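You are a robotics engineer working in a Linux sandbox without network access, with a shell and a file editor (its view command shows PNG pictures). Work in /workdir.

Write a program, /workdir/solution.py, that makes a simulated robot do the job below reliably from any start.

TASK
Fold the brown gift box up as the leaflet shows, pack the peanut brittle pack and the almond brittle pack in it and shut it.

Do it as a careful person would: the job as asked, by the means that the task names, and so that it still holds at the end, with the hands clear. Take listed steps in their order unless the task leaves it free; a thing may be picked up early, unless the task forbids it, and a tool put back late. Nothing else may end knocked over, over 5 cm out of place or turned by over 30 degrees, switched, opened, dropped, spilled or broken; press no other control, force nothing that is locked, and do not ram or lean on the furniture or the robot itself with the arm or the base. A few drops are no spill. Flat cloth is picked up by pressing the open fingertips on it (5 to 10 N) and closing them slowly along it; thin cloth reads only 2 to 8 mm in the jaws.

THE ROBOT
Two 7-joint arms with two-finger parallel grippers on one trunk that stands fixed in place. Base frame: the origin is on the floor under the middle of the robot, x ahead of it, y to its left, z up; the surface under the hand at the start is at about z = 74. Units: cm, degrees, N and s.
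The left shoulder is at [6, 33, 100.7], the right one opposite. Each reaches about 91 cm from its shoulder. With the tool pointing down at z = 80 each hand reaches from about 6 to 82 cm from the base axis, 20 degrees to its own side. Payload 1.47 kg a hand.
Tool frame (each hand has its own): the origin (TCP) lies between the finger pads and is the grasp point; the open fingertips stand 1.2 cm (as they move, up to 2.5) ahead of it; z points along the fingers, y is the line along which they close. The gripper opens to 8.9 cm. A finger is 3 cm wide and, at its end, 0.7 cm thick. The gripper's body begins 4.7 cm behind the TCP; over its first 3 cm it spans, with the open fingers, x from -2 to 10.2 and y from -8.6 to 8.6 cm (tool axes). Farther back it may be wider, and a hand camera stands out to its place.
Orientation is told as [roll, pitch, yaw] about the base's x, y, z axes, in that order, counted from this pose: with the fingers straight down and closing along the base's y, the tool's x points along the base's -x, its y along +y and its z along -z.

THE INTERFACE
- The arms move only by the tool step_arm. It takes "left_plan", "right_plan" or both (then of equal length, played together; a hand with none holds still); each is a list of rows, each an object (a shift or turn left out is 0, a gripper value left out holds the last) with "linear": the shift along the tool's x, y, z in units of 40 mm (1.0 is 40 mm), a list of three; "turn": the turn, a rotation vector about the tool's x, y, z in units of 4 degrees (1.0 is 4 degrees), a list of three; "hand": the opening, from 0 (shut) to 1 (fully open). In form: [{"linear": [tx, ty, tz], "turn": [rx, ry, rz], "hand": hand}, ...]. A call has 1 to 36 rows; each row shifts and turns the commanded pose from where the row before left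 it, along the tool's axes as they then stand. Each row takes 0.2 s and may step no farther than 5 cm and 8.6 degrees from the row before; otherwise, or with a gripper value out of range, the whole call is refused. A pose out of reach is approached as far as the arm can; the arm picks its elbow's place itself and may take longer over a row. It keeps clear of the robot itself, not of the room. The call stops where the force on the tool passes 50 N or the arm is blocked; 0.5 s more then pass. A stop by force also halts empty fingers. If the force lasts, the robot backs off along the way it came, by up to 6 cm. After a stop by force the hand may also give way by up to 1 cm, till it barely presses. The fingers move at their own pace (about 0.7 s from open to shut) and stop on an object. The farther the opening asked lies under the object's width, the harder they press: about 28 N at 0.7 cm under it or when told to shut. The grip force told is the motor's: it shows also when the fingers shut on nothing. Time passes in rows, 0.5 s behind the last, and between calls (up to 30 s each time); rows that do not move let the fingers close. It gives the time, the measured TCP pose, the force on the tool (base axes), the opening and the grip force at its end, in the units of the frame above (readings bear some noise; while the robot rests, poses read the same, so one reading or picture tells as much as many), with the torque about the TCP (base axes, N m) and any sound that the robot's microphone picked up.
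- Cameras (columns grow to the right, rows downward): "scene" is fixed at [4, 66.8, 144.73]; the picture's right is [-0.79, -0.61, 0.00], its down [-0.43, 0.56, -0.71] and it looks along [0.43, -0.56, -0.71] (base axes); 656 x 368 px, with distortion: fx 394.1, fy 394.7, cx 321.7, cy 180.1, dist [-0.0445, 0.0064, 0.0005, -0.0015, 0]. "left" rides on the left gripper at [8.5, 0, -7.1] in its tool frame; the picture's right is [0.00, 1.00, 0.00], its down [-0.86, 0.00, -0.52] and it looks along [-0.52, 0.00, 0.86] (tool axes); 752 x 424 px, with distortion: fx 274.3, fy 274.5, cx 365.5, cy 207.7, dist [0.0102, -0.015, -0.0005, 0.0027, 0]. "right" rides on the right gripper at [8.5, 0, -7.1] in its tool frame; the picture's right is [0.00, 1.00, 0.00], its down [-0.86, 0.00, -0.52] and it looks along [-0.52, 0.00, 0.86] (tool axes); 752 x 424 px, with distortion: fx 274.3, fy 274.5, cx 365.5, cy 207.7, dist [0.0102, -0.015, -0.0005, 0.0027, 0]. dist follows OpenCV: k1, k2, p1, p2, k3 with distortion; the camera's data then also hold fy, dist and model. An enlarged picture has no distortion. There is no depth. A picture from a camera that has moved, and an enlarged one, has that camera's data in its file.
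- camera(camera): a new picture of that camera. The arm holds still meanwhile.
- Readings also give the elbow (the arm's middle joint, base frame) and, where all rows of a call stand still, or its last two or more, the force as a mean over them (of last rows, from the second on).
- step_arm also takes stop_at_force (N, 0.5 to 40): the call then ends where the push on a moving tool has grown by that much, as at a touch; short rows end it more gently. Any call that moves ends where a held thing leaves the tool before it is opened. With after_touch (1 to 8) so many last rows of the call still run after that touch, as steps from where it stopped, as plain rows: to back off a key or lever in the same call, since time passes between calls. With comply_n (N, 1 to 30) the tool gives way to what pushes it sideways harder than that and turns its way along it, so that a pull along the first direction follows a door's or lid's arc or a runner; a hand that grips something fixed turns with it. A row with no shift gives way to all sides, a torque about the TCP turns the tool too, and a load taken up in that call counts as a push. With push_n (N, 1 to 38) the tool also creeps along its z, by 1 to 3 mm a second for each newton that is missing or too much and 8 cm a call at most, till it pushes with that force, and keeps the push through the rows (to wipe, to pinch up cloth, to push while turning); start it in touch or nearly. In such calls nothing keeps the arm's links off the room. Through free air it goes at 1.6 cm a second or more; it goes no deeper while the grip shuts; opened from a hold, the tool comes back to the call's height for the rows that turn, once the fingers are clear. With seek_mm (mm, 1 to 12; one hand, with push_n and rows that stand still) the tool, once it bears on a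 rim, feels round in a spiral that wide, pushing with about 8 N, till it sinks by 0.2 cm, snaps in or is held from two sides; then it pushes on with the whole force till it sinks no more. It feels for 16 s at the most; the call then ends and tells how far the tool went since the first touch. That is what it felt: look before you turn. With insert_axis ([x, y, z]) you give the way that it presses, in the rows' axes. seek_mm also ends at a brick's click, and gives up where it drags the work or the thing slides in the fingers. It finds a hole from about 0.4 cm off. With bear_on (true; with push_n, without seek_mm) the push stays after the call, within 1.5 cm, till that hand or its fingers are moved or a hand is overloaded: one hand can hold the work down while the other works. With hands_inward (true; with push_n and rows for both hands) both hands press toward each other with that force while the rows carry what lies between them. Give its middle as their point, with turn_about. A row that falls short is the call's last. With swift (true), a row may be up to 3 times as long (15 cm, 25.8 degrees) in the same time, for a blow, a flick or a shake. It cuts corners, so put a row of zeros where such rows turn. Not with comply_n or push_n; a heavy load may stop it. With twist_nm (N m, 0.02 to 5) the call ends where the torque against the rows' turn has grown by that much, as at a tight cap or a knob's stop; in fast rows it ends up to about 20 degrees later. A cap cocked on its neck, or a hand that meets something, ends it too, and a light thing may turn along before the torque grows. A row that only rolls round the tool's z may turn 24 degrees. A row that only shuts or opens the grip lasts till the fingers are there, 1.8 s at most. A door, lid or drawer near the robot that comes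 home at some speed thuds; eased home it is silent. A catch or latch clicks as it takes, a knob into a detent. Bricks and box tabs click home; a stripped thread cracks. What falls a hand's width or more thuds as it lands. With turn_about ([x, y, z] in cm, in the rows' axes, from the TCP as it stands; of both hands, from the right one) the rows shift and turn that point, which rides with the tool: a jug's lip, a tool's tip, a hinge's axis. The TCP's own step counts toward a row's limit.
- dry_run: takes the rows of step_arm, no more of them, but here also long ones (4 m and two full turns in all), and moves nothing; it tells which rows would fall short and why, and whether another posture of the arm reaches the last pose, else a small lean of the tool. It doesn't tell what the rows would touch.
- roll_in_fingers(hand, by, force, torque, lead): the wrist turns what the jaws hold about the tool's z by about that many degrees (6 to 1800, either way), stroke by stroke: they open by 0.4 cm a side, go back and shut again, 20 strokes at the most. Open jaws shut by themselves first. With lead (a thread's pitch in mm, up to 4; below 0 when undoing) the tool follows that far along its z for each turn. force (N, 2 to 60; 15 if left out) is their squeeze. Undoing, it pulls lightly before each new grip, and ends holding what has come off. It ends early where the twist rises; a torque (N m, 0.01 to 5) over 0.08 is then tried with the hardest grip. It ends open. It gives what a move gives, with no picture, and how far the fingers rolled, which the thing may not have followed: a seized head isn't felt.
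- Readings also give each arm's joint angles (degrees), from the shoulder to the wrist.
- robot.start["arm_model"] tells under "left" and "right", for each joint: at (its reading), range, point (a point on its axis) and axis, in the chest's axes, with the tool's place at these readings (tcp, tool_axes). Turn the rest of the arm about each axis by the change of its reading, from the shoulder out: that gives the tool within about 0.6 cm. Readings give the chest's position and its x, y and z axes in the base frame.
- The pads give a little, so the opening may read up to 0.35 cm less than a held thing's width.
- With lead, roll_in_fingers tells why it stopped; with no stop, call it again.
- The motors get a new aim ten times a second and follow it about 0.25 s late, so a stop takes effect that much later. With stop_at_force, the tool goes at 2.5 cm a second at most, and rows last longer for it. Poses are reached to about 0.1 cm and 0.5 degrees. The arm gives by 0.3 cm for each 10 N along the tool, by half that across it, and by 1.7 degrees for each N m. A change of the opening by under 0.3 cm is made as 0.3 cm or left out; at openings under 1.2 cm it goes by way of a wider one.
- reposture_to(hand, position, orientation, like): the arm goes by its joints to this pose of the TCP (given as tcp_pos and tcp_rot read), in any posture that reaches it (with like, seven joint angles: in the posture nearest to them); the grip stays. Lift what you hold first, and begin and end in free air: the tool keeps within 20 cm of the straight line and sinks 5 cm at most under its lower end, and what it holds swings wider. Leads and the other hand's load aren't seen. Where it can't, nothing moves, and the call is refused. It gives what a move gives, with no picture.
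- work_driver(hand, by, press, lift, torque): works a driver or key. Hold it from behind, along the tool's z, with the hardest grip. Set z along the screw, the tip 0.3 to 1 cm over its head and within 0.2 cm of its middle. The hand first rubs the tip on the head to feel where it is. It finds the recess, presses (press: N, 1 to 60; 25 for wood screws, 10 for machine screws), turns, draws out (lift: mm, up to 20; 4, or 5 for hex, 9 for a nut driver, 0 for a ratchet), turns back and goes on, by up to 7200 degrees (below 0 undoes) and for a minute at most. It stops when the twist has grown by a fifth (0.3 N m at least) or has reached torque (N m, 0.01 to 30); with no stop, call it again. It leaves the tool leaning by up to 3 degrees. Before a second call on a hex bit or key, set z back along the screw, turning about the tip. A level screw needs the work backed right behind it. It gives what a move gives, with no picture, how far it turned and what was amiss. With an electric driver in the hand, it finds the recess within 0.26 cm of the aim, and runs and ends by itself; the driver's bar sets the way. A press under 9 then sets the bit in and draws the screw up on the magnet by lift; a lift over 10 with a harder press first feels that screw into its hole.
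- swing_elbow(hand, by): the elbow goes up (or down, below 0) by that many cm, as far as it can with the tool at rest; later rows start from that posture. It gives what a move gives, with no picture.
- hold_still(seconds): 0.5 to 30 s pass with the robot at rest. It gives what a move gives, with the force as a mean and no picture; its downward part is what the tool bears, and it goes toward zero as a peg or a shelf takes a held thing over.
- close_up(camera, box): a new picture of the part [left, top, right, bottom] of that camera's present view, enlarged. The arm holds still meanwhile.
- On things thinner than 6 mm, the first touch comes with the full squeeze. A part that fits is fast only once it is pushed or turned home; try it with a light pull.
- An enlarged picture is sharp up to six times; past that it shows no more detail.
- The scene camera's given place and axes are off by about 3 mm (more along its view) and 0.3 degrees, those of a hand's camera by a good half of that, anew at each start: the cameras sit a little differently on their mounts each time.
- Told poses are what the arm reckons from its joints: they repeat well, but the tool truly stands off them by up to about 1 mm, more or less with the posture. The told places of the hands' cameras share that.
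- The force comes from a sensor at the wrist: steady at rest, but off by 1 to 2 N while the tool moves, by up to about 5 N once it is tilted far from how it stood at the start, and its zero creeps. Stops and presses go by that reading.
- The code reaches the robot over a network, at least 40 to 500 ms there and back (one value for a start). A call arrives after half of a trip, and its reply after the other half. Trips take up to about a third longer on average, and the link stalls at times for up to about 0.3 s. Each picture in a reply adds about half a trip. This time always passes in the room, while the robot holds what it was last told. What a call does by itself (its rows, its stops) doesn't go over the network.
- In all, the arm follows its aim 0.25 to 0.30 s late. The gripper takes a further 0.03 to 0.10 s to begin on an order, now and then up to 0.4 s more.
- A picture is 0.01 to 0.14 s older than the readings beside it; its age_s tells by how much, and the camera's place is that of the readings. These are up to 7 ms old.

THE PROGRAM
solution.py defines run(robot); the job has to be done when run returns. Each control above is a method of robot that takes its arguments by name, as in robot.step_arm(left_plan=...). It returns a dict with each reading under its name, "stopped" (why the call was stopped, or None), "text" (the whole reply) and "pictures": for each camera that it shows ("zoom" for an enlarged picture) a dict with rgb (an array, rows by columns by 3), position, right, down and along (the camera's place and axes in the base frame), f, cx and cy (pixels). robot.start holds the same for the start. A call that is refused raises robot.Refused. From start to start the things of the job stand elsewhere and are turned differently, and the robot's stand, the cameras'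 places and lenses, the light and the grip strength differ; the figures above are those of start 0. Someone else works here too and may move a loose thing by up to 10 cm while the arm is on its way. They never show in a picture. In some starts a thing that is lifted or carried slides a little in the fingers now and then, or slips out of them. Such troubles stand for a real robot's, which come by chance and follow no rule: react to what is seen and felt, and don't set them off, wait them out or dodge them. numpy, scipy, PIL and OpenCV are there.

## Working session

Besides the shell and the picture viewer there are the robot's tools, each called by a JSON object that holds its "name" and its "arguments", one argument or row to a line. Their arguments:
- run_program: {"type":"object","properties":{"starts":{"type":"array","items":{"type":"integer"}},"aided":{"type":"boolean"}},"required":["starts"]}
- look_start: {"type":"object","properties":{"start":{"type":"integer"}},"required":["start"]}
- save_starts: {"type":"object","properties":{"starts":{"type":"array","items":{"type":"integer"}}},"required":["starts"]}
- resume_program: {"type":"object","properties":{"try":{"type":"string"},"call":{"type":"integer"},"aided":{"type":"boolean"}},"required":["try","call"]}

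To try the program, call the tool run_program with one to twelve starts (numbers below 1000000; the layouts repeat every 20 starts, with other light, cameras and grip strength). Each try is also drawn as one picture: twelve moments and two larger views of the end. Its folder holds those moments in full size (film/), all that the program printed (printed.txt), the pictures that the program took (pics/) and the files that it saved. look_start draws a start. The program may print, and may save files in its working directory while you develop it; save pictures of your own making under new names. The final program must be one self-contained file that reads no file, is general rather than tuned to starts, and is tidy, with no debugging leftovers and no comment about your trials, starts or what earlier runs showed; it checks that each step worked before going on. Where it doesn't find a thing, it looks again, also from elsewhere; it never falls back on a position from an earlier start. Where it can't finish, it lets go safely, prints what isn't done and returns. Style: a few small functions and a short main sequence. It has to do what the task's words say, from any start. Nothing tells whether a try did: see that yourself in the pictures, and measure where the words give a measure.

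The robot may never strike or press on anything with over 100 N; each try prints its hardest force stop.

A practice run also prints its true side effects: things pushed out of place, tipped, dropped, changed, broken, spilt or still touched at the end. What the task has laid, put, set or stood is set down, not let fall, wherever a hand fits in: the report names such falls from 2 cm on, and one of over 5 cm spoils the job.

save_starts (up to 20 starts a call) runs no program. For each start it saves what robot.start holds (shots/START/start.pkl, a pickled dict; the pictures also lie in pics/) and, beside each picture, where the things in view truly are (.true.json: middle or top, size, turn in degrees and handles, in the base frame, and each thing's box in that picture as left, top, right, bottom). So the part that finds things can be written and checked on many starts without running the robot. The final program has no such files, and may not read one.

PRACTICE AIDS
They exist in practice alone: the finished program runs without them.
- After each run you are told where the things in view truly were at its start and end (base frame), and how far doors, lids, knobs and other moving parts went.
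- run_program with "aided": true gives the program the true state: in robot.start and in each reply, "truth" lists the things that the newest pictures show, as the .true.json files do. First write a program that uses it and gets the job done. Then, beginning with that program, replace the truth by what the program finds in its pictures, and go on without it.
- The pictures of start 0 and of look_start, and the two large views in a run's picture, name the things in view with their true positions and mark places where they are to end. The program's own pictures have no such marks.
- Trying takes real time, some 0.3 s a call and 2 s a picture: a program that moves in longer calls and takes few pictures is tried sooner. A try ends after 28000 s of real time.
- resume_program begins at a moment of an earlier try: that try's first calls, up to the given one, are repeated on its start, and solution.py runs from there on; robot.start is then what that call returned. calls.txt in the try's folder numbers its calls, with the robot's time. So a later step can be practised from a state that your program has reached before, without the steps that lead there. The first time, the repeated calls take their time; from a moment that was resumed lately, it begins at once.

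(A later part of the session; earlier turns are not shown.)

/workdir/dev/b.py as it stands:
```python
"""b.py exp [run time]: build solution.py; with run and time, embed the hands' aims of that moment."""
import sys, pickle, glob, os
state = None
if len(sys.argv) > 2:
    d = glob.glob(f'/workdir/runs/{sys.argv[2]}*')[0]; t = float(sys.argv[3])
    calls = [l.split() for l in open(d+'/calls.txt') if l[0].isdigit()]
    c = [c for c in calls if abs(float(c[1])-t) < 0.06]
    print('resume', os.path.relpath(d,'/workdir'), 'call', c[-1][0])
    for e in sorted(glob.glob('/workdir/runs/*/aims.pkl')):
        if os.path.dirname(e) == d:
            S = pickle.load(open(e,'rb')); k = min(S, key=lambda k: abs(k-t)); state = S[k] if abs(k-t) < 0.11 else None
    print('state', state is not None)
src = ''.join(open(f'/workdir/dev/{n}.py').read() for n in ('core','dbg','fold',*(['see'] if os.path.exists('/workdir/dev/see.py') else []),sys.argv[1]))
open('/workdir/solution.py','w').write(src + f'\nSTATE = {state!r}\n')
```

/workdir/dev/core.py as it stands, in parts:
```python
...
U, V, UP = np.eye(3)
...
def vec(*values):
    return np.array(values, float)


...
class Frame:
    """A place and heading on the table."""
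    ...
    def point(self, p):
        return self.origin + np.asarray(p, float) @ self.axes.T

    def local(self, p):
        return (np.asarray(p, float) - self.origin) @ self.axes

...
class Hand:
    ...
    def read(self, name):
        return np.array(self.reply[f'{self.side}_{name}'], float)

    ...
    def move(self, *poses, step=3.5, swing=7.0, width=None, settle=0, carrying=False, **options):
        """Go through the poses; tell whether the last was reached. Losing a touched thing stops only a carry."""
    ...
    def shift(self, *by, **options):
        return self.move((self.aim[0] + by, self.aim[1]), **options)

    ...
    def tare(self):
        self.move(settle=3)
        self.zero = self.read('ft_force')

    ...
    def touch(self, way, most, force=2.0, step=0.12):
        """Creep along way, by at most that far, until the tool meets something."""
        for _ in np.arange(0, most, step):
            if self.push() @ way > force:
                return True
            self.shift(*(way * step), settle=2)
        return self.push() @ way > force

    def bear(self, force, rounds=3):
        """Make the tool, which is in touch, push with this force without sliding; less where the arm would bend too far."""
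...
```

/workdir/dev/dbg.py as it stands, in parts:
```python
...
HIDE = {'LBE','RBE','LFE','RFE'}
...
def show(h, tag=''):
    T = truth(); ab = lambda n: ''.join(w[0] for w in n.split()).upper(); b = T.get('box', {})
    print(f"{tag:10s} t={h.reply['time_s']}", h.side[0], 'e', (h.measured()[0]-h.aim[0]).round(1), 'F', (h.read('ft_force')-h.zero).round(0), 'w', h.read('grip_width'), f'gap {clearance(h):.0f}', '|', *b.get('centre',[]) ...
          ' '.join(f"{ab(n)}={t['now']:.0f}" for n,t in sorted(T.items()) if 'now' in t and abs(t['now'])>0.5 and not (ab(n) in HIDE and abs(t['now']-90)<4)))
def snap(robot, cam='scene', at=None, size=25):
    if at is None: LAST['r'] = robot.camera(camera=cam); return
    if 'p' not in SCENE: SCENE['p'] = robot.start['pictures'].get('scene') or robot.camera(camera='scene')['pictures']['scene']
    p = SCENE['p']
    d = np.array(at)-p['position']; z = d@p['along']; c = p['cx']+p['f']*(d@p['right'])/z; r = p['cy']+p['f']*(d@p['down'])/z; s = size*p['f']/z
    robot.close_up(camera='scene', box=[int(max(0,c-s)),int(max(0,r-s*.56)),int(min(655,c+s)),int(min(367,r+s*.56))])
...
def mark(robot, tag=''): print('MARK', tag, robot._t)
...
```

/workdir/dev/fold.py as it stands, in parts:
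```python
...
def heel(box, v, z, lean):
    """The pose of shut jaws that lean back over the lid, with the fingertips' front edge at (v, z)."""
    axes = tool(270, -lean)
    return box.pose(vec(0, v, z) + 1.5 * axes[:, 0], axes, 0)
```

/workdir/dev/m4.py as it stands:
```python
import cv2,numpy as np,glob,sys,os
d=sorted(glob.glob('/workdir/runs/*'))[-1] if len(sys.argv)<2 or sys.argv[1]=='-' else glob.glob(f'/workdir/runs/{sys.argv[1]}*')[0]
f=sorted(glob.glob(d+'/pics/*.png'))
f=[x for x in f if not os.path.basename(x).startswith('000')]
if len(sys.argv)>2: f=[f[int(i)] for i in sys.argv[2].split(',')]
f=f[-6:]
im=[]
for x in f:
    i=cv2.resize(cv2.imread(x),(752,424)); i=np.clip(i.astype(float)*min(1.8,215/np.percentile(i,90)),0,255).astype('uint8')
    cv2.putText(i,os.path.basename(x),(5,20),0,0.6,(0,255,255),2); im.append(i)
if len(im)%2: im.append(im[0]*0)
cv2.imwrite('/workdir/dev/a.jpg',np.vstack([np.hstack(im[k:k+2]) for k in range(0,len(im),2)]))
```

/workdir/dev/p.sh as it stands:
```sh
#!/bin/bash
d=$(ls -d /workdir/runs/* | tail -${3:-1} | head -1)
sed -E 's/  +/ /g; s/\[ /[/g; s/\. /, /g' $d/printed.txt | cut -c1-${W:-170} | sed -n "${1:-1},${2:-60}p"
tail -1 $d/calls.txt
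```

{"name": "resume_program", "arguments": {
  "try": "runs/050_start4",
  "call": 287,
  "aided": true
}}

```text
start 4: the program ran to its end; ended at 502 s after 26 calls; force stops 0; side effects: gift box front is still touched; gift box roll is still touched; gift box lid is still touched; picture: runs/051_start4/film.png
truly, at the start (base frame, cm): brown gift box middle [48.0, 19.1, 74.1], turned 3.0 degrees; peanut brittle pack middle [43.7, -24.6, 75.7], turned 22.0 degrees; brown gift box inside top [48.0, 19.2, 74.3], turned 3.0 degrees; almond brittle pack middle [52.4, -21.2, 75.7], turned 22.0 degrees; brittle board middle [48.1, -22.9, 74.4], turned 22.0 degrees; brown gift box left side middle [37.1, 18.5, 74.1], turned to 0.0 degrees (shut 90.0, open 0.0); brown gift box front wall middle [48.5, 9.2, 74.1], turned to -0.0 degrees (shut 90.0, open 0.0); brown gift box left front ear middle [37.6, 8.4, 74.1], turned to -0.0 degrees (shut 90.0, open 0.0); brown gift box wall top middle [48.6, 6.6, 74.1], turned to -0.0 degrees (shut 90.0, open 0.0); brown gift box back wall middle [47.5, 29.0, 74.1], turned to -0.0 degrees (shut 90.0, open 0.0); brown gift box left back ear middle [36.6, 28.4, 74.1], turned to 0.0 degrees (shut 90.0, open 0.0); brown gift box inner wall middle [48.8, 4.0, 74.1], turned to 0.0 degrees (shut 90.0, open 0.0); brown gift box right side middle [58.9, 19.6, 74.1], turned to 0.0 degrees (shut 90.0, open 0.0); brown gift box right front ear middle [59.4, 9.5, 74.1], turned to -0.0 degrees (shut 90.0, open 0.0); brown gift box right back ear middle [58.4, 29.5, 74.1], turned to 0.0 degrees (shut 90.0, open 0.0); brown gift box lid middle [47.0, 38.4, 74.1], turned to 0.0 degrees (shut 90.0, open 0.0)
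truly, at the end (base frame, cm): brown gift box middle [46.1, 11.1, 74.1], turned -1.0 degrees; brown gift box wall top middle [46.0, 3.8, 78.6], turned to 91.8 degrees (shut 90.0, open 0.0); brown gift box lid middle [46.3, 16.7, 85.4], turned to 22.9 degrees (shut 90.0, open 0.0); brown gift box front wall middle [46.0, 3.4, 76.4], turned to 90.6 degrees (shut 90.0, open 0.0); brown gift box inner wall middle [46.0, 4.2, 76.4], turned to 87.2 degrees (shut 90.0, open 0.0); brown gift box back wall middle [46.3, 18.9, 76.4], turned to 86.0 degrees (shut 90.0, open 0.0); brown gift box left lid wing middle [38.3, 15.2, 85.1], turned to 100.4 degrees (shut 90.0, open 0.0); brown gift box right lid wing middle [54.1, 14.9, 85.1], turned to 99.7 degrees (shut 90.0, open 0.0); brown gift box left back ear middle [40.2, 18.6, 76.4], turned to 89.3 degrees (shut 90.0, open 0.0); brown gift box lid flap middle [46.2, 12.7, 91.6], turned to 89.3 degrees (shut 90.0, open 0.0); brown gift box right back ear middle [52.4, 18.3, 76.4], turned to 89.4 degrees (shut 90.0, open 0.0); brown gift box left side middle [37.5, 11.3, 76.4], turned to 89.5 degrees (shut 90.0, open 0.0); brown gift box right side middle [54.8, 10.9, 76.4], turned to 89.5 degrees (shut 90.0, open 0.0); brittle board middle [48.1, -22.9, 74.4], turned 22.0 degrees
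truly, parts that move: brown gift box left side turns from 90 (shut) to 0 (open) degrees: 0 at the start, 0 to 89.5 on the way, 89.5 at the end; brown gift box front wall turns from 90 (shut) to 0 (open) degrees: -0 at the start, -0 to 90.6 on the way, 90.6 at the end; brown gift box left front ear turns from 90 (shut) to 0 (open) degrees: -0 at the start, -0 to -0 on the way, -0 at the end; brown gift box wall top turns from 90 (shut) to 0 (open) degrees: -0 at the start, -0 to 91.9 on the way, 91.8 at the end; brown gift box back wall turns from 90 (shut) to 0 (open) degrees: -0 at the start, -0.1 to 86 on the way, 86 at the end; brown gift box left back ear turns from 90 (shut) to 0 (open) degrees: 0 at the start, 0 to 89.5 on the way, 89.3 at the end; brown gift box inner wall turns from 90 (shut) to 0 (open) degrees: 0 at the start, 0 to 87.3 on the way, 87.2 at the end; brown gift box right side turns from 90 (shut) to 0 (open) degrees: 0 at the start, 0 to 89.5 on the way, 89.5 at the end
pinch      t=470.3 l e [-0.   0.1  0. ] F [-0.  3.  0.] w 0.32 gap 23 | 45.8 12.3 74.2 0.0  LLW=100 LF=102 RLW=100
lift10     t=472.1 l e [-0.   0.1  0. ] F [-1.  3.  0.] w 0.32 gap 21 | 45.8 12.3 74.2 0.0  BW=6 LLW=100 L=6 LF=97 RLW=100
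lift20     t=473.7 l e [-0.   0.1 -0. ] F [-0.  3.  0.] w 0.27 gap 18 | 45.8 12.3 74.2 0.0  BW=11 LLW=100 L=11 LF=93 RLW=100
lift30     t=475.3 l e [-0.   0.1  0. ] F [-0.  3.  0.] w 0.27 gap 15 | 45.8 12.3 74.2 0.0  BW=18 LLW=100 L=15 LF=89 RLW=100
lift40     t=476.9 l e [-0.   0.1 -0. ] F [0. 3. 1.] w 0.27 gap 11 | 45.8 12.3 74.2 0.0  BW=23 LLW=100 L=22 LF=84 RLW=100
lift50     t=478.4 l e [-0.  0.  0.] F [-0.  2.  0.] w 0.27 gap 7 | 45.8 12.3 74.2 0.0  BW=27 LLW=100 L=30 LF=79 RLW=100
back       t=480.9 l e [ 0. -0. -0.] F [-0.  1.  0.] w 0.32 gap 17 | 45.8 12.3 74.2 0.0  BW=11 LLW=100 L=18 LF=89 RLW=100
open       t=482.5 l e [ 0. -0.  0.] F [0. 0. 0.] w 3.0 gap 17 | 45.8 12.3 74.1 0.0  BW=6 LLW=100 L=10 LF=89 RLW=100
off        t=483.5 l e [-0.  -0.1 -0. ] F [0. 0. 0.] w 3.0 gap 15 | 45.8 12.3 74.1 0.0  BW=6 LLW=100 L=10 LF=89 RLW=100
MARK  487.1
behind     t=488.6 l e [ 0.   0.1 -0. ] F [0. 0. 0.] w 0.0 gap 35 | 45.8 12.3 74.1 0.0  BW=6 LLW=100 L=10 LF=89 RLW=100
25.0,3.0   t=490.0 l e [ 0.  0. -0.] F [0. 1. 0.] w 0.0 gap 34 | 45.8 12.3 74.1 0.0  BW=6 LLW=100 L=10 LF=89 RLW=100
22.0,5.0   t=491.7 l e [-0.1 -0.1 -0. ] F [0. 0. 0.] w 0.0 gap 31 | 45.8 12.3 74.2 0.0  BW=13 LLW=100 L=18 LF=89 RLW=100
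19.0,7.0   t=493.3 l e [ 0.  0. -0.] F [ 0.  2. -0.] w 0.0 gap 28 | 45.8 12.3 74.2 0.0  BW=20 LLW=100 L=24 LF=89 RLW=100
16.0,8.5   t=494.9 l e [ 0.  0. -0.] F [1. 2. 0.] w 0.0 gap 25 | 45.8 12.3 74.3 0.0 1 BW=25 LLW=100 L=29 LF=89 RLW=100
13.0,9.0   t=496.2 l e [0.2 0.8 0.3] F [ 0. 14.  8.] w 0.0 gap 23 | 46.0 11.6 74.1 -1.0  BW=38 LLW=100 L=25 LF=89 RLW=100
10.5,9.0   t=497.6 l e [ 0.1  0.1 -0.1] F [-0.  2.  0.] w 0.0 gap 20 | 46.1 11.1 74.2 -1.0  BW=52 LLW=100 L=25 LF=89 RLW=100
8.5,9.0    t=498.8 l e [ 0.  0. -0.] F [0. 2. 1.] w 0.0 gap 18 | 46.1 11.1 74.1 -1.0  BW=65 LLW=100 L=25 LF=89 RLW=100
7.5,9.0    t=499.8 l e [ 0.   0.  -0.1] F [1. 2. 1.] w 0.0 gap 17 | 46.1 11.1 74.1 -1.0  BW=72 LLW=100 L=24 LF=89 RLW=100
6.5,9.0    t=500.8 l e [ 0. -0. -0.] F [0. 2. 0.] w 0.0 gap 16 | 46.1 11.1 74.1 -1.0  BW=79 LLW=100 L=24 LF=89 RLW=100
5.5,8.8    t=501.8 l e [ 0.   0.  -0.1] F [1. 2. 1.] w 0.0 gap 15 | 46.1 11.1 74.1 -1.0  BW=86 LLW=100 L=24 LF=89 RLW=100
MARK  501.8
```

```bash
cd /workdir; cat >> dev/fold.py <<'E'


def on_lid(wall, lid, reach):
    """The (v, z) of the lid's outer face this far from its crease, with the back wall and the lid folded so far."""
    a, b = np.radians([wall, wall + lid])
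    return vec(7.65 + 4.55 * np.cos(a) + reach * np.cos(b) + 0.15 * np.sin(b),
               0.15 + 4.55 * np.sin(a) + reach * np.sin(b) - 0.15 * np.cos(b))


def lift_lid(hand, box, length):
    """Lift the lid's far edge off the table by friction, get behind it, and push until it stands."""
    far = 12.2 + length
    hand.move(heel(box, far + 0.8, 8, -1), width=0)
    hand.move(heel(box, far + 0.8, 0.6, -1))
    hand.tare()
    hand.touch(-UP, 1.2, force=1.5, step=0.15); show(hand,'table')
    hand.shift(0, 0, 0.08)
    hand.touch(box.axes @ -V, 2, force=3, step=0.2); show(hand,'edge')
    slack = box.local(hand.aim[0] - heel(box, far, 0, -1)[0] + box.origin)[1:]
    print('slack', slack)
    for bend, inward, below, lean in [(1, 0.1, 0, -1), (3, 0.15, 0, 0), (6, 0.3, 0, 5), (10, 0.4, 0.3, 12), (15, 0.4, 1.2, 22), (22, 0.2, 2.5, 32), (30, 0, 3, 35), (38, 0, 3, 35)]:
        v, z = on_lid(bend, bend, length) + slack * (bend < 20) - (inward, 0) - below * vec(np.sin(np.radians(lean)), np.cos(np.radians(lean)))
        hand.move(heel(box, v, z, lean), step=0.7, swing=3); show(hand,'bend%d'%bend)
E
cat > dev/e2.py <<'E'
def test(robot, L, R):
    HIDE.update({'LS','RS','FW','WT','IW'})
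    box = Frame(45.8,12.3,0)
    lift_lid(L, box, 14.35)
    mark(robot)
    for b,l,r,lean in [(50,35,8,32),(70,28,5,25),(88,25,5,20),(91,35,5,20),(91,45,5,20),(91,55,5,20),(91,62,5,18),(91,70,5,12),(91,76,5,8),(91,82,5,3),(91,87,5,0),(91,91,5,0)]:
        L.move(heel(box, *on_lid(b,l,r), lean), step=0.6, swing=3); show(L,'%d,%d'%(b,l))
        if l in (55,76,91): snap(robot, at=box.point((0,0,5)), size=22)
    mark(robot)
E
python3 dev/b.py e2 050 463.0
```

```text
resume runs/050_start4 call 287
state True
```

{"name": "resume_program", "arguments": {
  "try": "runs/050_start4",
  "call": 287,
  "aided": true
}}

```text
start 4: the program ran to its end; ended at 504 s after 38 calls; force stops 0; side effects: gift box front is still touched; gift box roll is still touched; gift box lid is still touched; picture: runs/052_start4/film.png
truly, at the start (base frame, cm): brown gift box middle [48.0, 19.1, 74.1], turned 3.0 degrees; peanut brittle pack middle [43.7, -24.6, 75.7], turned 22.0 degrees; brown gift box inside top [48.0, 19.2, 74.3], turned 3.0 degrees; almond brittle pack middle [52.4, -21.2, 75.7], turned 22.0 degrees; brittle board middle [48.1, -22.9, 74.4], turned 22.0 degrees; brown gift box left side middle [37.1, 18.5, 74.1], turned to 0.0 degrees (shut 90.0, open 0.0); brown gift box front wall middle [48.5, 9.2, 74.1], turned to -0.0 degrees (shut 90.0, open 0.0); brown gift box left front ear middle [37.6, 8.4, 74.1], turned to -0.0 degrees (shut 90.0, open 0.0); brown gift box wall top middle [48.6, 6.6, 74.1], turned to -0.0 degrees (shut 90.0, open 0.0); brown gift box back wall middle [47.5, 29.0, 74.1], turned to -0.0 degrees (shut 90.0, open 0.0); brown gift box left back ear middle [36.6, 28.4, 74.1], turned to 0.0 degrees (shut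 90.0, open 0.0); brown gift box inner wall middle [48.8, 4.0, 74.1], turned to 0.0 degrees (shut 90.0, open 0.0); brown gift box right side middle [58.9, 19.6, 74.1], turned to 0.0 degrees (shut 90.0, open 0.0); brown gift box right front ear middle [59.4, 9.5, 74.1], turned to -0.0 degrees (shut 90.0, open 0.0); brown gift box right back ear middle [58.4, 29.5, 74.1], turned to 0.0 degrees (shut 90.0, open 0.0); brown gift box lid middle [47.0, 38.4, 74.1], turned to 0.0 degrees (shut 90.0, open 0.0)
truly, at the end (base frame, cm): brown gift box middle [45.9, 11.7, 74.1], turned 0.0 degrees; peanut brittle pack middle [43.7, -24.6, 75.7], turned 22.0 degrees; brown gift box wall top middle [45.8, 4.5, 78.6], turned to 91.9 degrees (shut 90.0, open 0.0); brown gift box lid middle [45.9, 16.5, 78.9], turned to 128.5 degrees (shut 90.0, open 0.0); brown gift box front wall middle [45.8, 4.1, 76.4], turned to 90.5 degrees (shut 90.0, open 0.0); brown gift box inner wall middle [45.8, 4.8, 76.4], turned to 87.2 degrees (shut 90.0, open 0.0); brown gift box lid flap middle [45.9, 9.5, 79.5], turned to 101.7 degrees (shut 90.0, open 0.0); brown gift box back wall middle [46.0, 21.3, 75.3], turned to 31.9 degrees (shut 90.0, open 0.0); brown gift box right lid wing middle [53.5, 15.6, 77.5], turned to 111.1 degrees (shut 90.0, open 0.0); brown gift box left lid wing middle [38.3, 15.7, 77.5], turned to 111.1 degrees (shut 90.0, open 0.0); brown gift box right back ear middle [54.2, 16.5, 76.4], turned to 172.0 degrees (shut 90.0, open 0.0); brown gift box left back ear middle [37.6, 16.6, 76.4], turned to 172.0 degrees (shut 90.0, open 0.0); brown gift box right side middle [54.6, 11.7, 76.4], turned to 89.4 degrees (shut 90.0, open 0.0); brown gift box left side middle [37.2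, 11.8, 76.4], turned to 89.4 degrees (shut 90.0, open 0.0); brittle board middle [48.1, -22.9, 74.4], turned 22.0 degrees
truly, parts that move: brown gift box left side turns from 90 (shut) to 0 (open) degrees: 0 at the start, 0 to 89.5 on the way, 89.4 at the end; brown gift box front wall turns from 90 (shut) to 0 (open) degrees: -0 at the start, -0 to 90.5 on the way, 90.5 at the end; brown gift box left front ear turns from 90 (shut) to 0 (open) degrees: -0 at the start, -0 to -0 on the way, -0 at the end; brown gift box wall top turns from 90 (shut) to 0 (open) degrees: -0 at the start, -0 to 91.9 on the way, 91.9 at the end; brown gift box back wall turns from 90 (shut) to 0 (open) degrees: -0 at the start, -0 to 31.9 on the way, 31.9 at the end; brown gift box left back ear turns from 90 (shut) to 0 (open) degrees: 0 at the start, 0 to 172 on the way, 172 at the end; brown gift box inner wall turns from 90 (shut) to 0 (open) degrees: 0 at the start, 0 to 87.2 on the way, 87.2 at the end; brown gift box right side turns from 90 (shut) to 0 (open) degrees: 0 at the start, 0 to 89.5 on the way, 89.4 at the end
480.8 l e [-0.   0.2 -0.1] F [0. 5. 0.] w 0.0 gap 26 | 45.8 12.2 74.1 0.0  BW=2 LLW=100 L=3 LF=102 RLW=100
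bend6      t=482.0 l e [-0.   0.2  0. ] F [-1.  5.  0.] w 0.0 gap 28 | 45.8 12.0 74.1 0.0  BW=5 LLW=100 L=7 LF=102 RLW=100
bend10     t=483.2 l e [0.  0.3 0. ] F [0. 6. 1.] w 0.0 gap 30 | 45.8 12.0 74.1 0.0  BW=8 LLW=100 L=11 LF=102 RLW=100
bend15     t=484.6 l e [0.1 0.4 0.3] F [-1.  9.  4.] w 0.0 gap 33 | 45.9 11.8 74.1 0.0  BW=1 LLW=100 L=30 LF=102 RLW=100
bend22     t=486.2 l e [0.2 0.9 0.6] F [-3. 14. 12.] w 0.0 gap 31 | 45.9 11.7 74.1 -1.0  LLW=100 L=45 LF=102 RLW=100
bend30     t=488.2 l e [0.2 0.5 0.7] F [-2.  8. 14.] w 0.0 gap 28 | 45.9 11.7 74.1 -1.0  LLW=100 L=65 LF=102 RLW=100
bend38     t=490.1 l e [0.  0.  0.1] F [1. 1. 2.] w 0.0 gap 23 | 45.9 11.7 74.1 0.0  BW=1 LLW=100 L=83 LF=102 RLW=100
MARK  490.1
50,35      t=491.9 l e [ 0.  0. -0.] F [0. 1. 1.] w 0.0 gap 21 | 45.9 11.7 74.1 0.0  BW=6 LLW=100 L=85 LF=102 RLW=100
70,28      t=493.7 l e [0.1 0.1 0.1] F [1. 3. 2.] w 0.0 gap 18 | 45.9 11.7 74.1 0.0  BW=7 LBE=116 LLW=101 L=102 LF=102 RBE=117 RLW=100
88,25      t=495.3 l e [-0.   0.2 -0. ] F [-1.  3.  1.] w 0.0 gap 16 | 45.9 11.7 74.1 0.0  BW=15 LBE=145 LLW=107 L=110 LF=102 RBE=145 RLW=107
91,35      t=496.5 l e [ 0.  0. -0.] F [0. 2. 1.] w 0.0 gap 14 | 45.9 11.7 74.1 0.0  BW=14 LBE=156 LLW=109 L=118 LF=102 RBE=156 RLW=108
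91,45      t=497.5 l e [-0.   0.1  0. ] F [0. 1. 0.] w 0.0 gap 13 | 45.9 11.7 74.1 0.0  BW=11 LBE=159 LLW=109 L=125 LF=102 RBE=160 RLW=108
91,55      t=498.5 l e [ 0.1 -0.   0.1] F [-1.  1.  4.] w 0.0 gap 13 | 45.9 11.7 74.1 0.0  BW=13 LBE=163 LLW=109 L=128 LF=102 RBE=163 RLW=108
91,62      t=499.4 l e [ 0.1 -0.1  0.2] F [-1.  1.  4.] w 0.0 gap 12 | 45.9 11.7 74.1 0.0  BW=18 LBE=165 LLW=109 L=128 LF=102 RBE=165 RLW=108
91,70      t=500.4 l e [ 0.2 -0.1  0.2] F [0. 0. 4.] w 0.0 gap 11 | 45.9 11.7 74.1 0.0  BW=23 LBE=168 LLW=109 L=128 LF=102 RBE=168 RLW=108
91,76      t=501.4 l e [ 0.2 -0.1  0.3] F [1. 0. 4.] w 0.0 gap 10 | 45.9 11.7 74.1 0.0  BW=27 LBE=170 LLW=109 L=128 LF=102 RBE=170 RLW=108
91,82      t=502.5 l e [ 0.2 -0.1  0.4] F [-1.  0.  7.] w 0.0 gap 8 | 45.9 11.7 74.1 0.0  BW=31 LBE=172 LLW=109 L=128 LF=102 RBE=172 RLW=108
91,87      t=503.3 l e [ 0.2 -0.1  0.7] F [-2.  3. 12.] w 0.0 gap 8 | 45.9 11.7 74.1 0.0  BW=31 LBE=172 LLW=109 L=128 LF=102 RBE=172 RLW=109
91,91      t=504.2 l e [ 0.2 -0.2  1. ] F [-4.  3. 18.] w 0.0 gap 8 | 45.9 11.7 74.1 0.0  BW=32 LBE=172 LLW=111 L=128 LF=102 RBE=172 RLW=111
MARK  504.2
```

```bash
cd /workdir; dev/p.sh 1 8; python3 dev/m4.py
```

```text
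table t=472.3 l e [0.1 0, 0.1] F [0, 0, 3.] w 0.0 gap 27 | 45.8 12.3 74.2 0.0 LLW=100 LF=102 RLW=100
edge t=478.9 l e [0, 0.3 0.1] F [0, 5, 3.] w 0.0 gap 26 | 45.8 12.3 74.2 0.0 LLW=100 LF=102 RLW=100
slack [-0.2 -0.07]
bend1 t=479.7 l e [-0, 0.3 -0.1] F [0, 6, -0.] w 0.0 gap 26 | 45.8 12.3 74.2 0.0 LLW=100 L=1 LF=102 RLW=100
bend3 t=480.8 l e [-0, 0.2 -0.1] F [0, 5, 0.] w 0.0 gap 26 | 45.8 12.2 74.1 0.0 BW=2 LLW=100 L=3 LF=102 RLW=100
bend6 t=482.0 l e [-0, 0.2 0, ] F [-1, 5, 0.] w 0.0 gap 28 | 45.8 12.0 74.1 0.0 BW=5 LLW=100 L=7 LF=102 RLW=100
bend10 t=483.2 l e [0, 0.3 0, ] F [0, 6, 1.] w 0.0 gap 30 | 45.8 12.0 74.1 0.0 BW=8 LLW=100 L=11 LF=102 RLW=100
bend15 t=484.6 l e [0.1 0.4 0.3] F [-1, 9, 4.] w 0.0 gap 33 | 45.9 11.8 74.1 0.0 BW=1 LLW=100 L=30 LF=102 RLW=100
325 504.3 s close_up
```

View /workdir/dev/a.jpg

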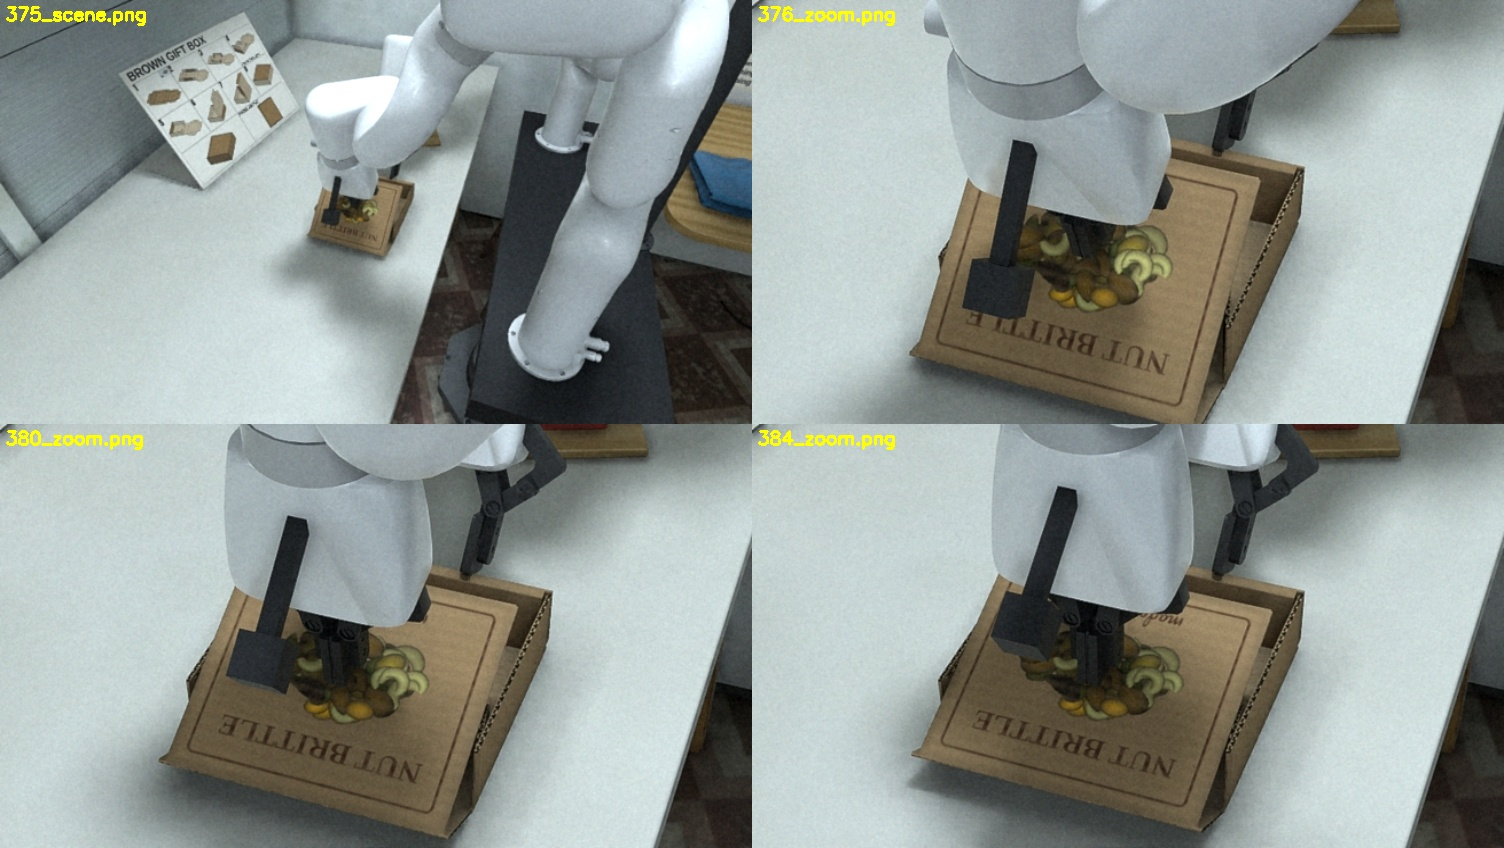

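```bash
cd /workdir; python3 - <<'E'
s=open('dev/fold.py').read()
i=s.index('def lift_lid')
s=s[:i]+'''def lift_lid(hand, box, length):
    """Lift the lid's far edge off the table by friction, get behind it, and push until it stands."""
    far = 12.2 + length
    hand.move(heel(box, far + 0.8, 8, -1), width=0)
    hand.move(heel(box, far + 0.8, 0.6, -1))
    hand.tare()
    hand.touch(-UP, 1.2, force=1.5, step=0.15); show(hand,'table')
    hand.shift(0, 0, 0.04)
    hand.touch(box.axes @ -V, 2, force=3.5, step=0.15); show(hand,'edge')
    slack = box.local(hand.aim[0] - heel(box, far, 0, -1)[0] + box.origin)[1:]
    print('slack', slack)
    for bend, lean in [(2, -1), (4, 0), (6, 15), (7, 35)]:
        hand.move(heel(box, *(on_lid(bend, bend, length) + slack), lean), step=0.7, swing=4); show(hand,'bend%d'%bend)
    for bend, below in [(10, 1), (15, 2.5), (22, 3), (30, 3), (38, 3)]:
        hand.move(heel(box, *(on_lid(bend, bend, length) - below * vec(0.57, 0.82)), 35), step=0.7); show(hand,'bend%d'%bend)
'''
open('dev/fold.py','w').write(s)
s=open('dev/e2.py').read()
s=s.replace("    lift_lid(","    R.bear(-20*UP+3*V)\n    lift_lid(")
open('dev/e2.py','w').write(s)
E
python3 dev/b.py e2 050 463.0
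```

```text
resume runs/050_start4 call 287
state True
```

{"name": "resume_program", "arguments": {
  "try": "runs/050_start4",
  "call": 287,
  "aided": true
}}

```text
start 4: the program ran to its end; ended at 511 s after 42 calls; force stops 0; side effects: gift box front is still touched; gift box roll is still touched; gift box lid is still touched; picture: runs/053_start4/film.png
truly, at the start (base frame, cm): brown gift box middle [48.0, 19.1, 74.1], turned 3.0 degrees; peanut brittle pack middle [43.7, -24.6, 75.7], turned 22.0 degrees; brown gift box inside top [48.0, 19.2, 74.3], turned 3.0 degrees; almond brittle pack middle [52.4, -21.2, 75.7], turned 22.0 degrees; brittle board middle [48.1, -22.9, 74.4], turned 22.0 degrees; brown gift box left side middle [37.1, 18.5, 74.1], turned to 0.0 degrees (shut 90.0, open 0.0); brown gift box front wall middle [48.5, 9.2, 74.1], turned to -0.0 degrees (shut 90.0, open 0.0); brown gift box left front ear middle [37.6, 8.4, 74.1], turned to -0.0 degrees (shut 90.0, open 0.0); brown gift box wall top middle [48.6, 6.6, 74.1], turned to -0.0 degrees (shut 90.0, open 0.0); brown gift box back wall middle [47.5, 29.0, 74.1], turned to -0.0 degrees (shut 90.0, open 0.0); brown gift box left back ear middle [36.6, 28.4, 74.1], turned to 0.0 degrees (shut 90.0, open 0.0); brown gift box inner wall middle [48.8, 4.0, 74.1], turned to 0.0 degrees (shut 90.0, open 0.0); brown gift box right side middle [58.9, 19.6, 74.1], turned to 0.0 degrees (shut 90.0, open 0.0); brown gift box right front ear middle [59.4, 9.5, 74.1], turned to -0.0 degrees (shut 90.0, open 0.0); brown gift box right back ear middle [58.4, 29.5, 74.1], turned to 0.0 degrees (shut 90.0, open 0.0); brown gift box lid middle [47.0, 38.4, 74.1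], turned to 0.0 degrees (shut 90.0, open 0.0)
truly, at the end (base frame, cm): brown gift box middle [45.9, 11.7, 74.1], turned -1.0 degrees; peanut brittle pack middle [43.7, -24.6, 75.7], turned 22.0 degrees; brown gift box wall top middle [45.9, 4.4, 78.6], turned to 91.9 degrees (shut 90.0, open 0.0); brown gift box lid middle [46.0, 16.4, 78.9], turned to 128.5 degrees (shut 90.0, open 0.0); brown gift box front wall middle [45.8, 4.1, 76.4], turned to 90.6 degrees (shut 90.0, open 0.0); brown gift box inner wall middle [45.9, 4.8, 76.4], turned to 87.2 degrees (shut 90.0, open 0.0); brown gift box lid flap middle [45.9, 9.5, 79.6], turned to 101.7 degrees (shut 90.0, open 0.0); brown gift box back wall middle [46.1, 21.3, 75.3], turned to 31.8 degrees (shut 90.0, open 0.0); brown gift box left lid wing middle [38.4, 15.7, 77.5], turned to 110.6 degrees (shut 90.0, open 0.0); brown gift box right lid wing middle [53.6, 15.5, 77.5], turned to 110.5 degrees (shut 90.0, open 0.0); brown gift box left back ear middle [37.7, 16.6, 76.4], turned to 172.0 degrees (shut 90.0, open 0.0); brown gift box right back ear middle [54.3, 16.4, 76.4], turned to 172.0 degrees (shut 90.0, open 0.0); brown gift box left side middle [37.3, 11.8, 76.4], turned to 89.5 degrees (shut 90.0, open 0.0); brown gift box right side middle [54.6, 11.6, 76.4], turned to 89.4 degrees (shut 90.0, open 0.0); brittle board middle [48.1, -22.9, 74.4], turned 22.0 degrees
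truly, parts that move: brown gift box left side turns from 90 (shut) to 0 (open) degrees: 0 at the start, 0 to 89.5 on the way, 89.5 at the end; brown gift box front wall turns from 90 (shut) to 0 (open) degrees: -0 at the start, -0 to 90.6 on the way, 90.6 at the end; brown gift box left front ear turns from 90 (shut) to 0 (open) degrees: -0 at the start, -0 to -0 on the way, -0 at the end; brown gift box wall top turns from 90 (shut) to 0 (open) degrees: -0 at the start, -0 to 91.9 on the way, 91.9 at the end; brown gift box back wall turns from 90 (shut) to 0 (open) degrees: -0 at the start, -0 to 31.8 on the way, 31.8 at the end; brown gift box left back ear turns from 90 (shut) to 0 (open) degrees: 0 at the start, 0 to 172 on the way, 172 at the end; brown gift box inner wall turns from 90 (shut) to 0 (open) degrees: 0 at the start, 0 to 87.2 on the way, 87.2 at the end; brown gift box right side turns from 90 (shut) to 0 (open) degrees: 0 at the start, 0 to 89.5 on the way, 89.4 at the end
486.1 l e [0.  0.1 0.1] F [-1.  4.  0.] w 0.0 gap 32 | 45.8 12.3 74.1 0.0  BW=5 LLW=100 L=7 LF=102 RLW=100
bend7      t=487.7 l e [-0.1  0.1 -0. ] F [-1.  2.  0.] w 0.0 gap 35 | 45.8 12.3 74.2 0.0  BW=6 LLW=100 L=7 LF=102 RLW=100
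bend10     t=488.7 l e [0.  0.6 0.2] F [-0. 10.  2.] w 0.0 gap 34 | 45.8 12.3 74.1 0.0  BW=7 LLW=100 L=11 LF=102 RLW=100
bend15     t=490.6 l e [0.2 1.  0.5] F [ 0. 15.  7.] w 0.0 gap 33 | 45.9 11.7 74.1 -1.0  LLW=100 L=28 LF=102 RLW=100
bend22     t=492.4 l e [0.2 1.1 0.9] F [-4. 17. 15.] w 0.0 gap 31 | 45.9 11.7 74.1 -1.0  LLW=100 L=45 LF=102 RLW=100
bend30     t=494.4 l e [0.2 0.5 0.7] F [-3.  8. 13.] w 0.0 gap 28 | 45.9 11.7 74.1 -1.0  LLW=100 L=65 LF=102 RLW=100
bend38     t=496.3 l e [-0.   0.   0.1] F [0. 1. 2.] w 0.0 gap 23 | 45.9 11.7 74.1 -1.0  BW=1 LLW=100 L=83 LF=102 RLW=100
MARK  496.3
50,35      t=498.1 l e [0. 0. 0.] F [0. 1. 1.] w 0.0 gap 21 | 45.9 11.7 74.1 -1.0  BW=6 LLW=100 L=85 LF=102 RLW=100
70,28      t=499.9 l e [0.  0.  0.1] F [0. 3. 2.] w 0.0 gap 18 | 45.9 11.7 74.1 -1.0  BW=7 LBE=115 LLW=101 L=102 LF=102 RBE=116 RLW=100
88,25      t=501.5 l e [-0.   0.1  0. ] F [-0.  3.  0.] w 0.0 gap 16 | 45.9 11.7 74.1 -1.0  BW=15 LBE=144 LLW=107 L=109 LF=102 RBE=145 RLW=107
91,35      t=502.7 l e [-0. -0. -0.] F [0. 2. 0.] w 0.0 gap 14 | 45.9 11.7 74.1 -1.0  BW=14 LBE=156 LLW=109 L=118 LF=102 RBE=156 RLW=108
91,45      t=503.7 l e [0.  0.1 0.1] F [0. 2. 0.] w 0.0 gap 14 | 45.9 11.7 74.1 -1.0  BW=13 LBE=159 LLW=108 L=123 LF=102 RBE=159 RLW=108
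91,55      t=504.6 l e [0.  0.1 0.1] F [0. 1. 2.] w 0.0 gap 13 | 45.9 11.7 74.1 -1.0  BW=13 LBE=162 LLW=108 L=128 LF=102 RBE=163 RLW=108
91,62      t=505.6 l e [0.1 0.  0.2] F [-0.  1.  4.] w 0.0 gap 12 | 45.9 11.7 74.1 -1.0  BW=17 LBE=165 LLW=108 L=128 LF=102 RBE=165 RLW=108
91,70      t=506.7 l e [ 0.1 -0.   0.2] F [-0.  0.  5.] w 0.0 gap 11 | 45.9 11.7 74.1 -1.0  BW=23 LBE=168 LLW=108 L=128 LF=102 RBE=168 RLW=108
91,76      t=507.7 l e [0.1 0.  0.3] F [0. 0. 4.] w 0.0 gap 10 | 45.9 11.7 74.1 -1.0  BW=27 LBE=170 LLW=108 L=128 LF=102 RBE=170 RLW=108
91,82      t=508.9 l e [ 0.1 -0.   0.3] F [-1.  0.  6.] w 0.0 gap 8 | 45.9 11.7 74.1 -1.0  BW=31 LBE=172 LLW=108 L=128 LF=102 RBE=172 RLW=108
91,87      t=509.7 l e [ 0.1 -0.   0.7] F [-3.  3. 13.] w 0.0 gap 8 | 45.9 11.7 74.1 -1.0  BW=31 LBE=172 LLW=109 L=128 LF=102 RBE=172 RLW=109
91,91      t=510.4 l e [ 0.1 -0.1  1. ] F [-5.  3. 18.] w 0.0 gap 8 | 45.9 11.7 74.1 -1.0  BW=32 LBE=172 LLW=110 L=128 LF=102 RBE=172 RLW=110
MARK  510.4
```

```bash
cd /workdir; python3 - <<'E'
s=open('dev/fold.py').read()
i=s.index('def lift_lid')
s=s[:i]+'''def lift_lid(hand, box, length):
    """Bend the lid up off the table a little, by the friction of the shut jaws on its far edge."""
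    far = 12.2 + length
    hand.move(heel(box, far + 0.8, 8, -1), width=0)
    hand.move(heel(box, far + 0.8, 0.6, -1))
    hand.tare()
    hand.touch(-UP, 1.2, force=1.5, step=0.15); show(hand,'table')
    hand.shift(0, 0, 0.04)
    hand.touch(box.axes @ -V, 2, force=4, step=0.15); show(hand,'edge')
    slack = box.local(hand.aim[0] - heel(box, far, 0, -1)[0] + box.origin)[1:]
    print('slack', slack)
    for bend in range(5, 41, 5):
        hand.move(heel(box, *(on_lid(0, bend, length) + slack * (1, 1 + bend / 20)), -1), step=0.7); show(hand,'bend%d'%bend)
    hand.move(heel(box, far + 1.5, 9, 5), step=1); show(hand,'off')


def raise_lid(hand, box, length):
    """Get behind the lid's raised edge and push until the back wall stands."""
    far = 12.2 + length
    hand.move(heel(box, far + 2.5, 8, 30), width=0)
    hand.move(heel(box, far + 1.5, 1.9, 30), heel(box, far - 1.5, 2, 30), step=1); show(hand,'under')
    for bend in (14, 22, 30, 38):
        hand.move(heel(box, *(on_lid(bend, bend + 3, length) - 3 * vec(0.57, 0.82)), 35), step=0.8); show(hand,'bend%d'%bend)
'''
open('dev/fold.py','w').write(s)
s=open('dev/e2.py').read()
s=s.replace("14.35)\n","14.35)\n    raise_lid(L, box, 14.35)\n")
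open('dev/e2.py','w').write(s)
E
python3 dev/b.py e2 050 463.0
```

```text
resume runs/050_start4 call 287
state True
```

{"name": "resume_program", "arguments": {
  "try": "runs/050_start4",
  "call": 287,
  "aided": true
}}

```text
start 4: the program ran to its end; ended at 518 s after 48 calls; force stops 0; side effects: gift box front is still touched; gift box roll is still touched; gift box lid is still touched; picture: runs/054_start4/film.png
truly, at the start (base frame, cm): brown gift box middle [48.0, 19.1, 74.1], turned 3.0 degrees; peanut brittle pack middle [43.7, -24.6, 75.7], turned 22.0 degrees; brown gift box inside top [48.0, 19.2, 74.3], turned 3.0 degrees; almond brittle pack middle [52.4, -21.2, 75.7], turned 22.0 degrees; brittle board middle [48.1, -22.9, 74.4], turned 22.0 degrees; brown gift box left side middle [37.1, 18.5, 74.1], turned to 0.0 degrees (shut 90.0, open 0.0); brown gift box front wall middle [48.5, 9.2, 74.1], turned to -0.0 degrees (shut 90.0, open 0.0); brown gift box left front ear middle [37.6, 8.4, 74.1], turned to -0.0 degrees (shut 90.0, open 0.0); brown gift box wall top middle [48.6, 6.6, 74.1], turned to -0.0 degrees (shut 90.0, open 0.0); brown gift box back wall middle [47.5, 29.0, 74.1], turned to -0.0 degrees (shut 90.0, open 0.0); brown gift box left back ear middle [36.6, 28.4, 74.1], turned to 0.0 degrees (shut 90.0, open 0.0); brown gift box inner wall middle [48.8, 4.0, 74.1], turned to 0.0 degrees (shut 90.0, open 0.0); brown gift box right side middle [58.9, 19.6, 74.1], turned to 0.0 degrees (shut 90.0, open 0.0); brown gift box right front ear middle [59.4, 9.5, 74.1], turned to -0.0 degrees (shut 90.0, open 0.0); brown gift box right back ear middle [58.4, 29.5, 74.1], turned to 0.0 degrees (shut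 90.0, open 0.0); brown gift box lid middle [47.0, 38.4, 74.1], turned to 0.0 degrees (shut 90.0, open 0.0)
truly, at the end (base frame, cm): brown gift box middle [45.9, 11.8, 74.1], turned 0.0 degrees; peanut brittle pack middle [43.7, -24.6, 75.7], turned 22.0 degrees; brown gift box wall top middle [45.8, 4.6, 78.6], turned to 91.9 degrees (shut 90.0, open 0.0); brown gift box lid middle [45.9, 15.0, 79.1], turned to 114.9 degrees (shut 90.0, open 0.0); brown gift box front wall middle [45.8, 4.2, 76.4], turned to 90.6 degrees (shut 90.0, open 0.0); brown gift box inner wall middle [45.8, 4.9, 76.4], turned to 87.1 degrees (shut 90.0, open 0.0); brown gift box lid flap middle [45.9, 8.1, 78.5], turned to 101.6 degrees (shut 90.0, open 0.0); brown gift box back wall middle [46.0, 20.8, 76.0], turned to 54.9 degrees (shut 90.0, open 0.0); brown gift box left lid wing middle [38.6, 14.5, 77.7], turned to 119.2 degrees (shut 90.0, open 0.0); brown gift box right lid wing middle [53.3, 14.4, 77.7], turned to 119.2 degrees (shut 90.0, open 0.0); brown gift box left back ear middle [37.6, 16.7, 76.4], turned to 172.0 degrees (shut 90.0, open 0.0); brown gift box right back ear middle [54.3, 16.6, 76.4], turned to 172.0 degrees (shut 90.0, open 0.0); brown gift box left side middle [37.2, 11.9, 76.4], turned to 89.5 degrees (shut 90.0, open 0.0); brown gift box right side middle [54.6, 11.8, 76.4], turned to 89.5 degrees (shut 90.0, open 0.0); brittle board middle [48.1, -22.9, 74.4], turned 22.0 degrees
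truly, parts that move: brown gift box left side turns from 90 (shut) to 0 (open) degrees: 0 at the start, 0 to 89.5 on the way, 89.5 at the end; brown gift box front wall turns from 90 (shut) to 0 (open) degrees: -0 at the start, -0 to 90.6 on the way, 90.6 at the end; brown gift box left front ear turns from 90 (shut) to 0 (open) degrees: -0 at the start, -0 to -0 on the way, -0 at the end; brown gift box wall top turns from 90 (shut) to 0 (open) degrees: -0 at the start, -0 to 91.9 on the way, 91.9 at the end; brown gift box back wall turns from 90 (shut) to 0 (open) degrees: -0 at the start, -0.2 to 56.1 on the way, 54.9 at the end; brown gift box left back ear turns from 90 (shut) to 0 (open) degrees: 0 at the start, 0 to 172 on the way, 172 at the end; brown gift box inner wall turns from 90 (shut) to 0 (open) degrees: 0 at the start, 0 to 87.1 on the way, 87.1 at the end; brown gift box right side turns from 90 (shut) to 0 (open) degrees: 0 at the start, 0 to 89.5 on the way, 89.5 at the end
nd40     t=490.6 l e [-0.1  0.3  0.1] F [-1.  6.  3.] w 0.0 gap 24 | 45.8 12.3 74.1 0.0  BW=2 LLW=100 L=35 LF=102 RLW=100
off        t=492.4 l e [ 0.   0.1 -0.1] F [0. 0. 0.] w 0.0 gap 30 | 45.8 12.3 74.2 0.0  LLW=100 L=8 LF=102 RLW=100
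under      t=497.1 l e [0.2 0.9 0.2] F [ 0. 13.  2.] w 0.0 gap 35 | 45.9 12.0 74.1 0.0  LLW=100 L=9 LF=102 RLW=100
bend14     t=498.9 l e [ 0.  0. -0.] F [-0.  1. -0.] w 0.0 gap 32 | 45.9 11.8 74.1 0.0  BW=7 LLW=100 L=24 LF=102 RLW=100
bend22     t=500.6 l e [ 0. -0. -0.] F [-0.  1. -1.] w 0.0 gap 29 | 45.9 11.8 74.2 0.0  BW=14 LLW=100 L=33 LF=102 RLW=100
bend30     t=502.4 l e [-0.  -0.1 -0. ] F [ 0.  1. -0.] w 0.0 gap 26 | 45.9 11.8 74.1 0.0  BW=24 LLW=100 L=40 LF=102 RLW=100
bend38     t=504.2 l e [-0.  -0.  -0.1] F [ 1.  1. -0.] w 0.0 gap 23 | 45.9 11.8 74.1 0.0  BW=35 LLW=100 L=48 LF=102 RLW=100
MARK  504.2
50,35      t=506.0 l e [ 0.   0.1 -0. ] F [0. 2. 1.] w 0.0 gap 21 | 45.9 11.8 74.1 0.0  BW=34 LLW=100 L=54 LF=102 RLW=100
70,28      t=507.8 l e [ 0.  -0.  -0.1] F [0. 2. 1.] w 0.0 gap 18 | 45.9 11.8 74.1 0.0  BW=31 LLW=100 L=79 LF=102 RLW=100
88,25      t=509.4 l e [0.  0.1 0.1] F [-1.  4.  3.] w 0.0 gap 16 | 45.9 11.8 74.1 0.0  BW=48 LBE=137 LLW=102 L=78 LF=102 RBE=138 RLW=101
91,35      t=510.6 l e [-0.   0.1 -0. ] F [-1.  2.  3.] w 0.0 gap 14 | 45.9 11.8 74.1 0.0  BW=52 LBE=150 LLW=112 L=84 LF=102 RBE=150 RLW=111
91,45      t=511.6 l e [ 0.  -0.  -0.1] F [1. 1. 2.] w 0.0 gap 13 | 45.9 11.8 74.1 0.0  BW=54 LBE=155 LLW=112 L=89 LF=102 RBE=156 RLW=112
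91,55      t=512.5 l e [-0.   0.1 -0. ] F [0. 2. 2.] w 0.0 gap 13 | 45.9 11.8 74.1 0.0  BW=55 LBE=159 LLW=112 L=95 LF=102 RBE=159 RLW=112
91,62      t=513.5 l e [ 0.   0.  -0.1] F [1. 1. 1.] w 0.0 gap 12 | 45.9 11.8 74.1 0.0  BW=56 LBE=162 LLW=112 L=99 LF=102 RBE=163 RLW=112
91,70      t=514.5 l e [ 0.  -0.  -0.1] F [-0.  1.  1.] w 0.0 gap 11 | 45.9 11.8 74.1 0.0  BW=56 LBE=167 LLW=111 L=105 LF=102 RBE=167 RLW=110
91,76      t=515.5 l e [ 0.  0. -0.] F [-0.  1.  2.] w 0.0 gap 9 | 45.9 11.8 74.1 0.0  BW=55 LBE=171 LLW=108 L=110 LF=102 RBE=171 RLW=107
91,82      t=516.6 l e [0.1 0.1 0.1] F [-2.  2.  6.] w 0.0 gap 8 | 45.9 11.8 74.1 0.0  BW=54 LBE=172 LLW=109 L=112 LF=102 RBE=172 RLW=108
91,87      t=517.3 l e [0.1 0.1 0.3] F [-3.  3. 10.] w 0.0 gap 8 | 45.9 11.8 74.1 0.0  BW=55 LBE=172 LLW=115 L=114 LF=102 RBE=172 RLW=115
91,91      t=518.1 l e [0.  0.  0.5] F [-5.  3. 14.] w 0.0 gap 8 | 45.9 11.8 74.1 0.0  BW=55 LBE=172 LLW=119 L=115 LF=102 RBE=172 RLW=119
MARK  518.1
```

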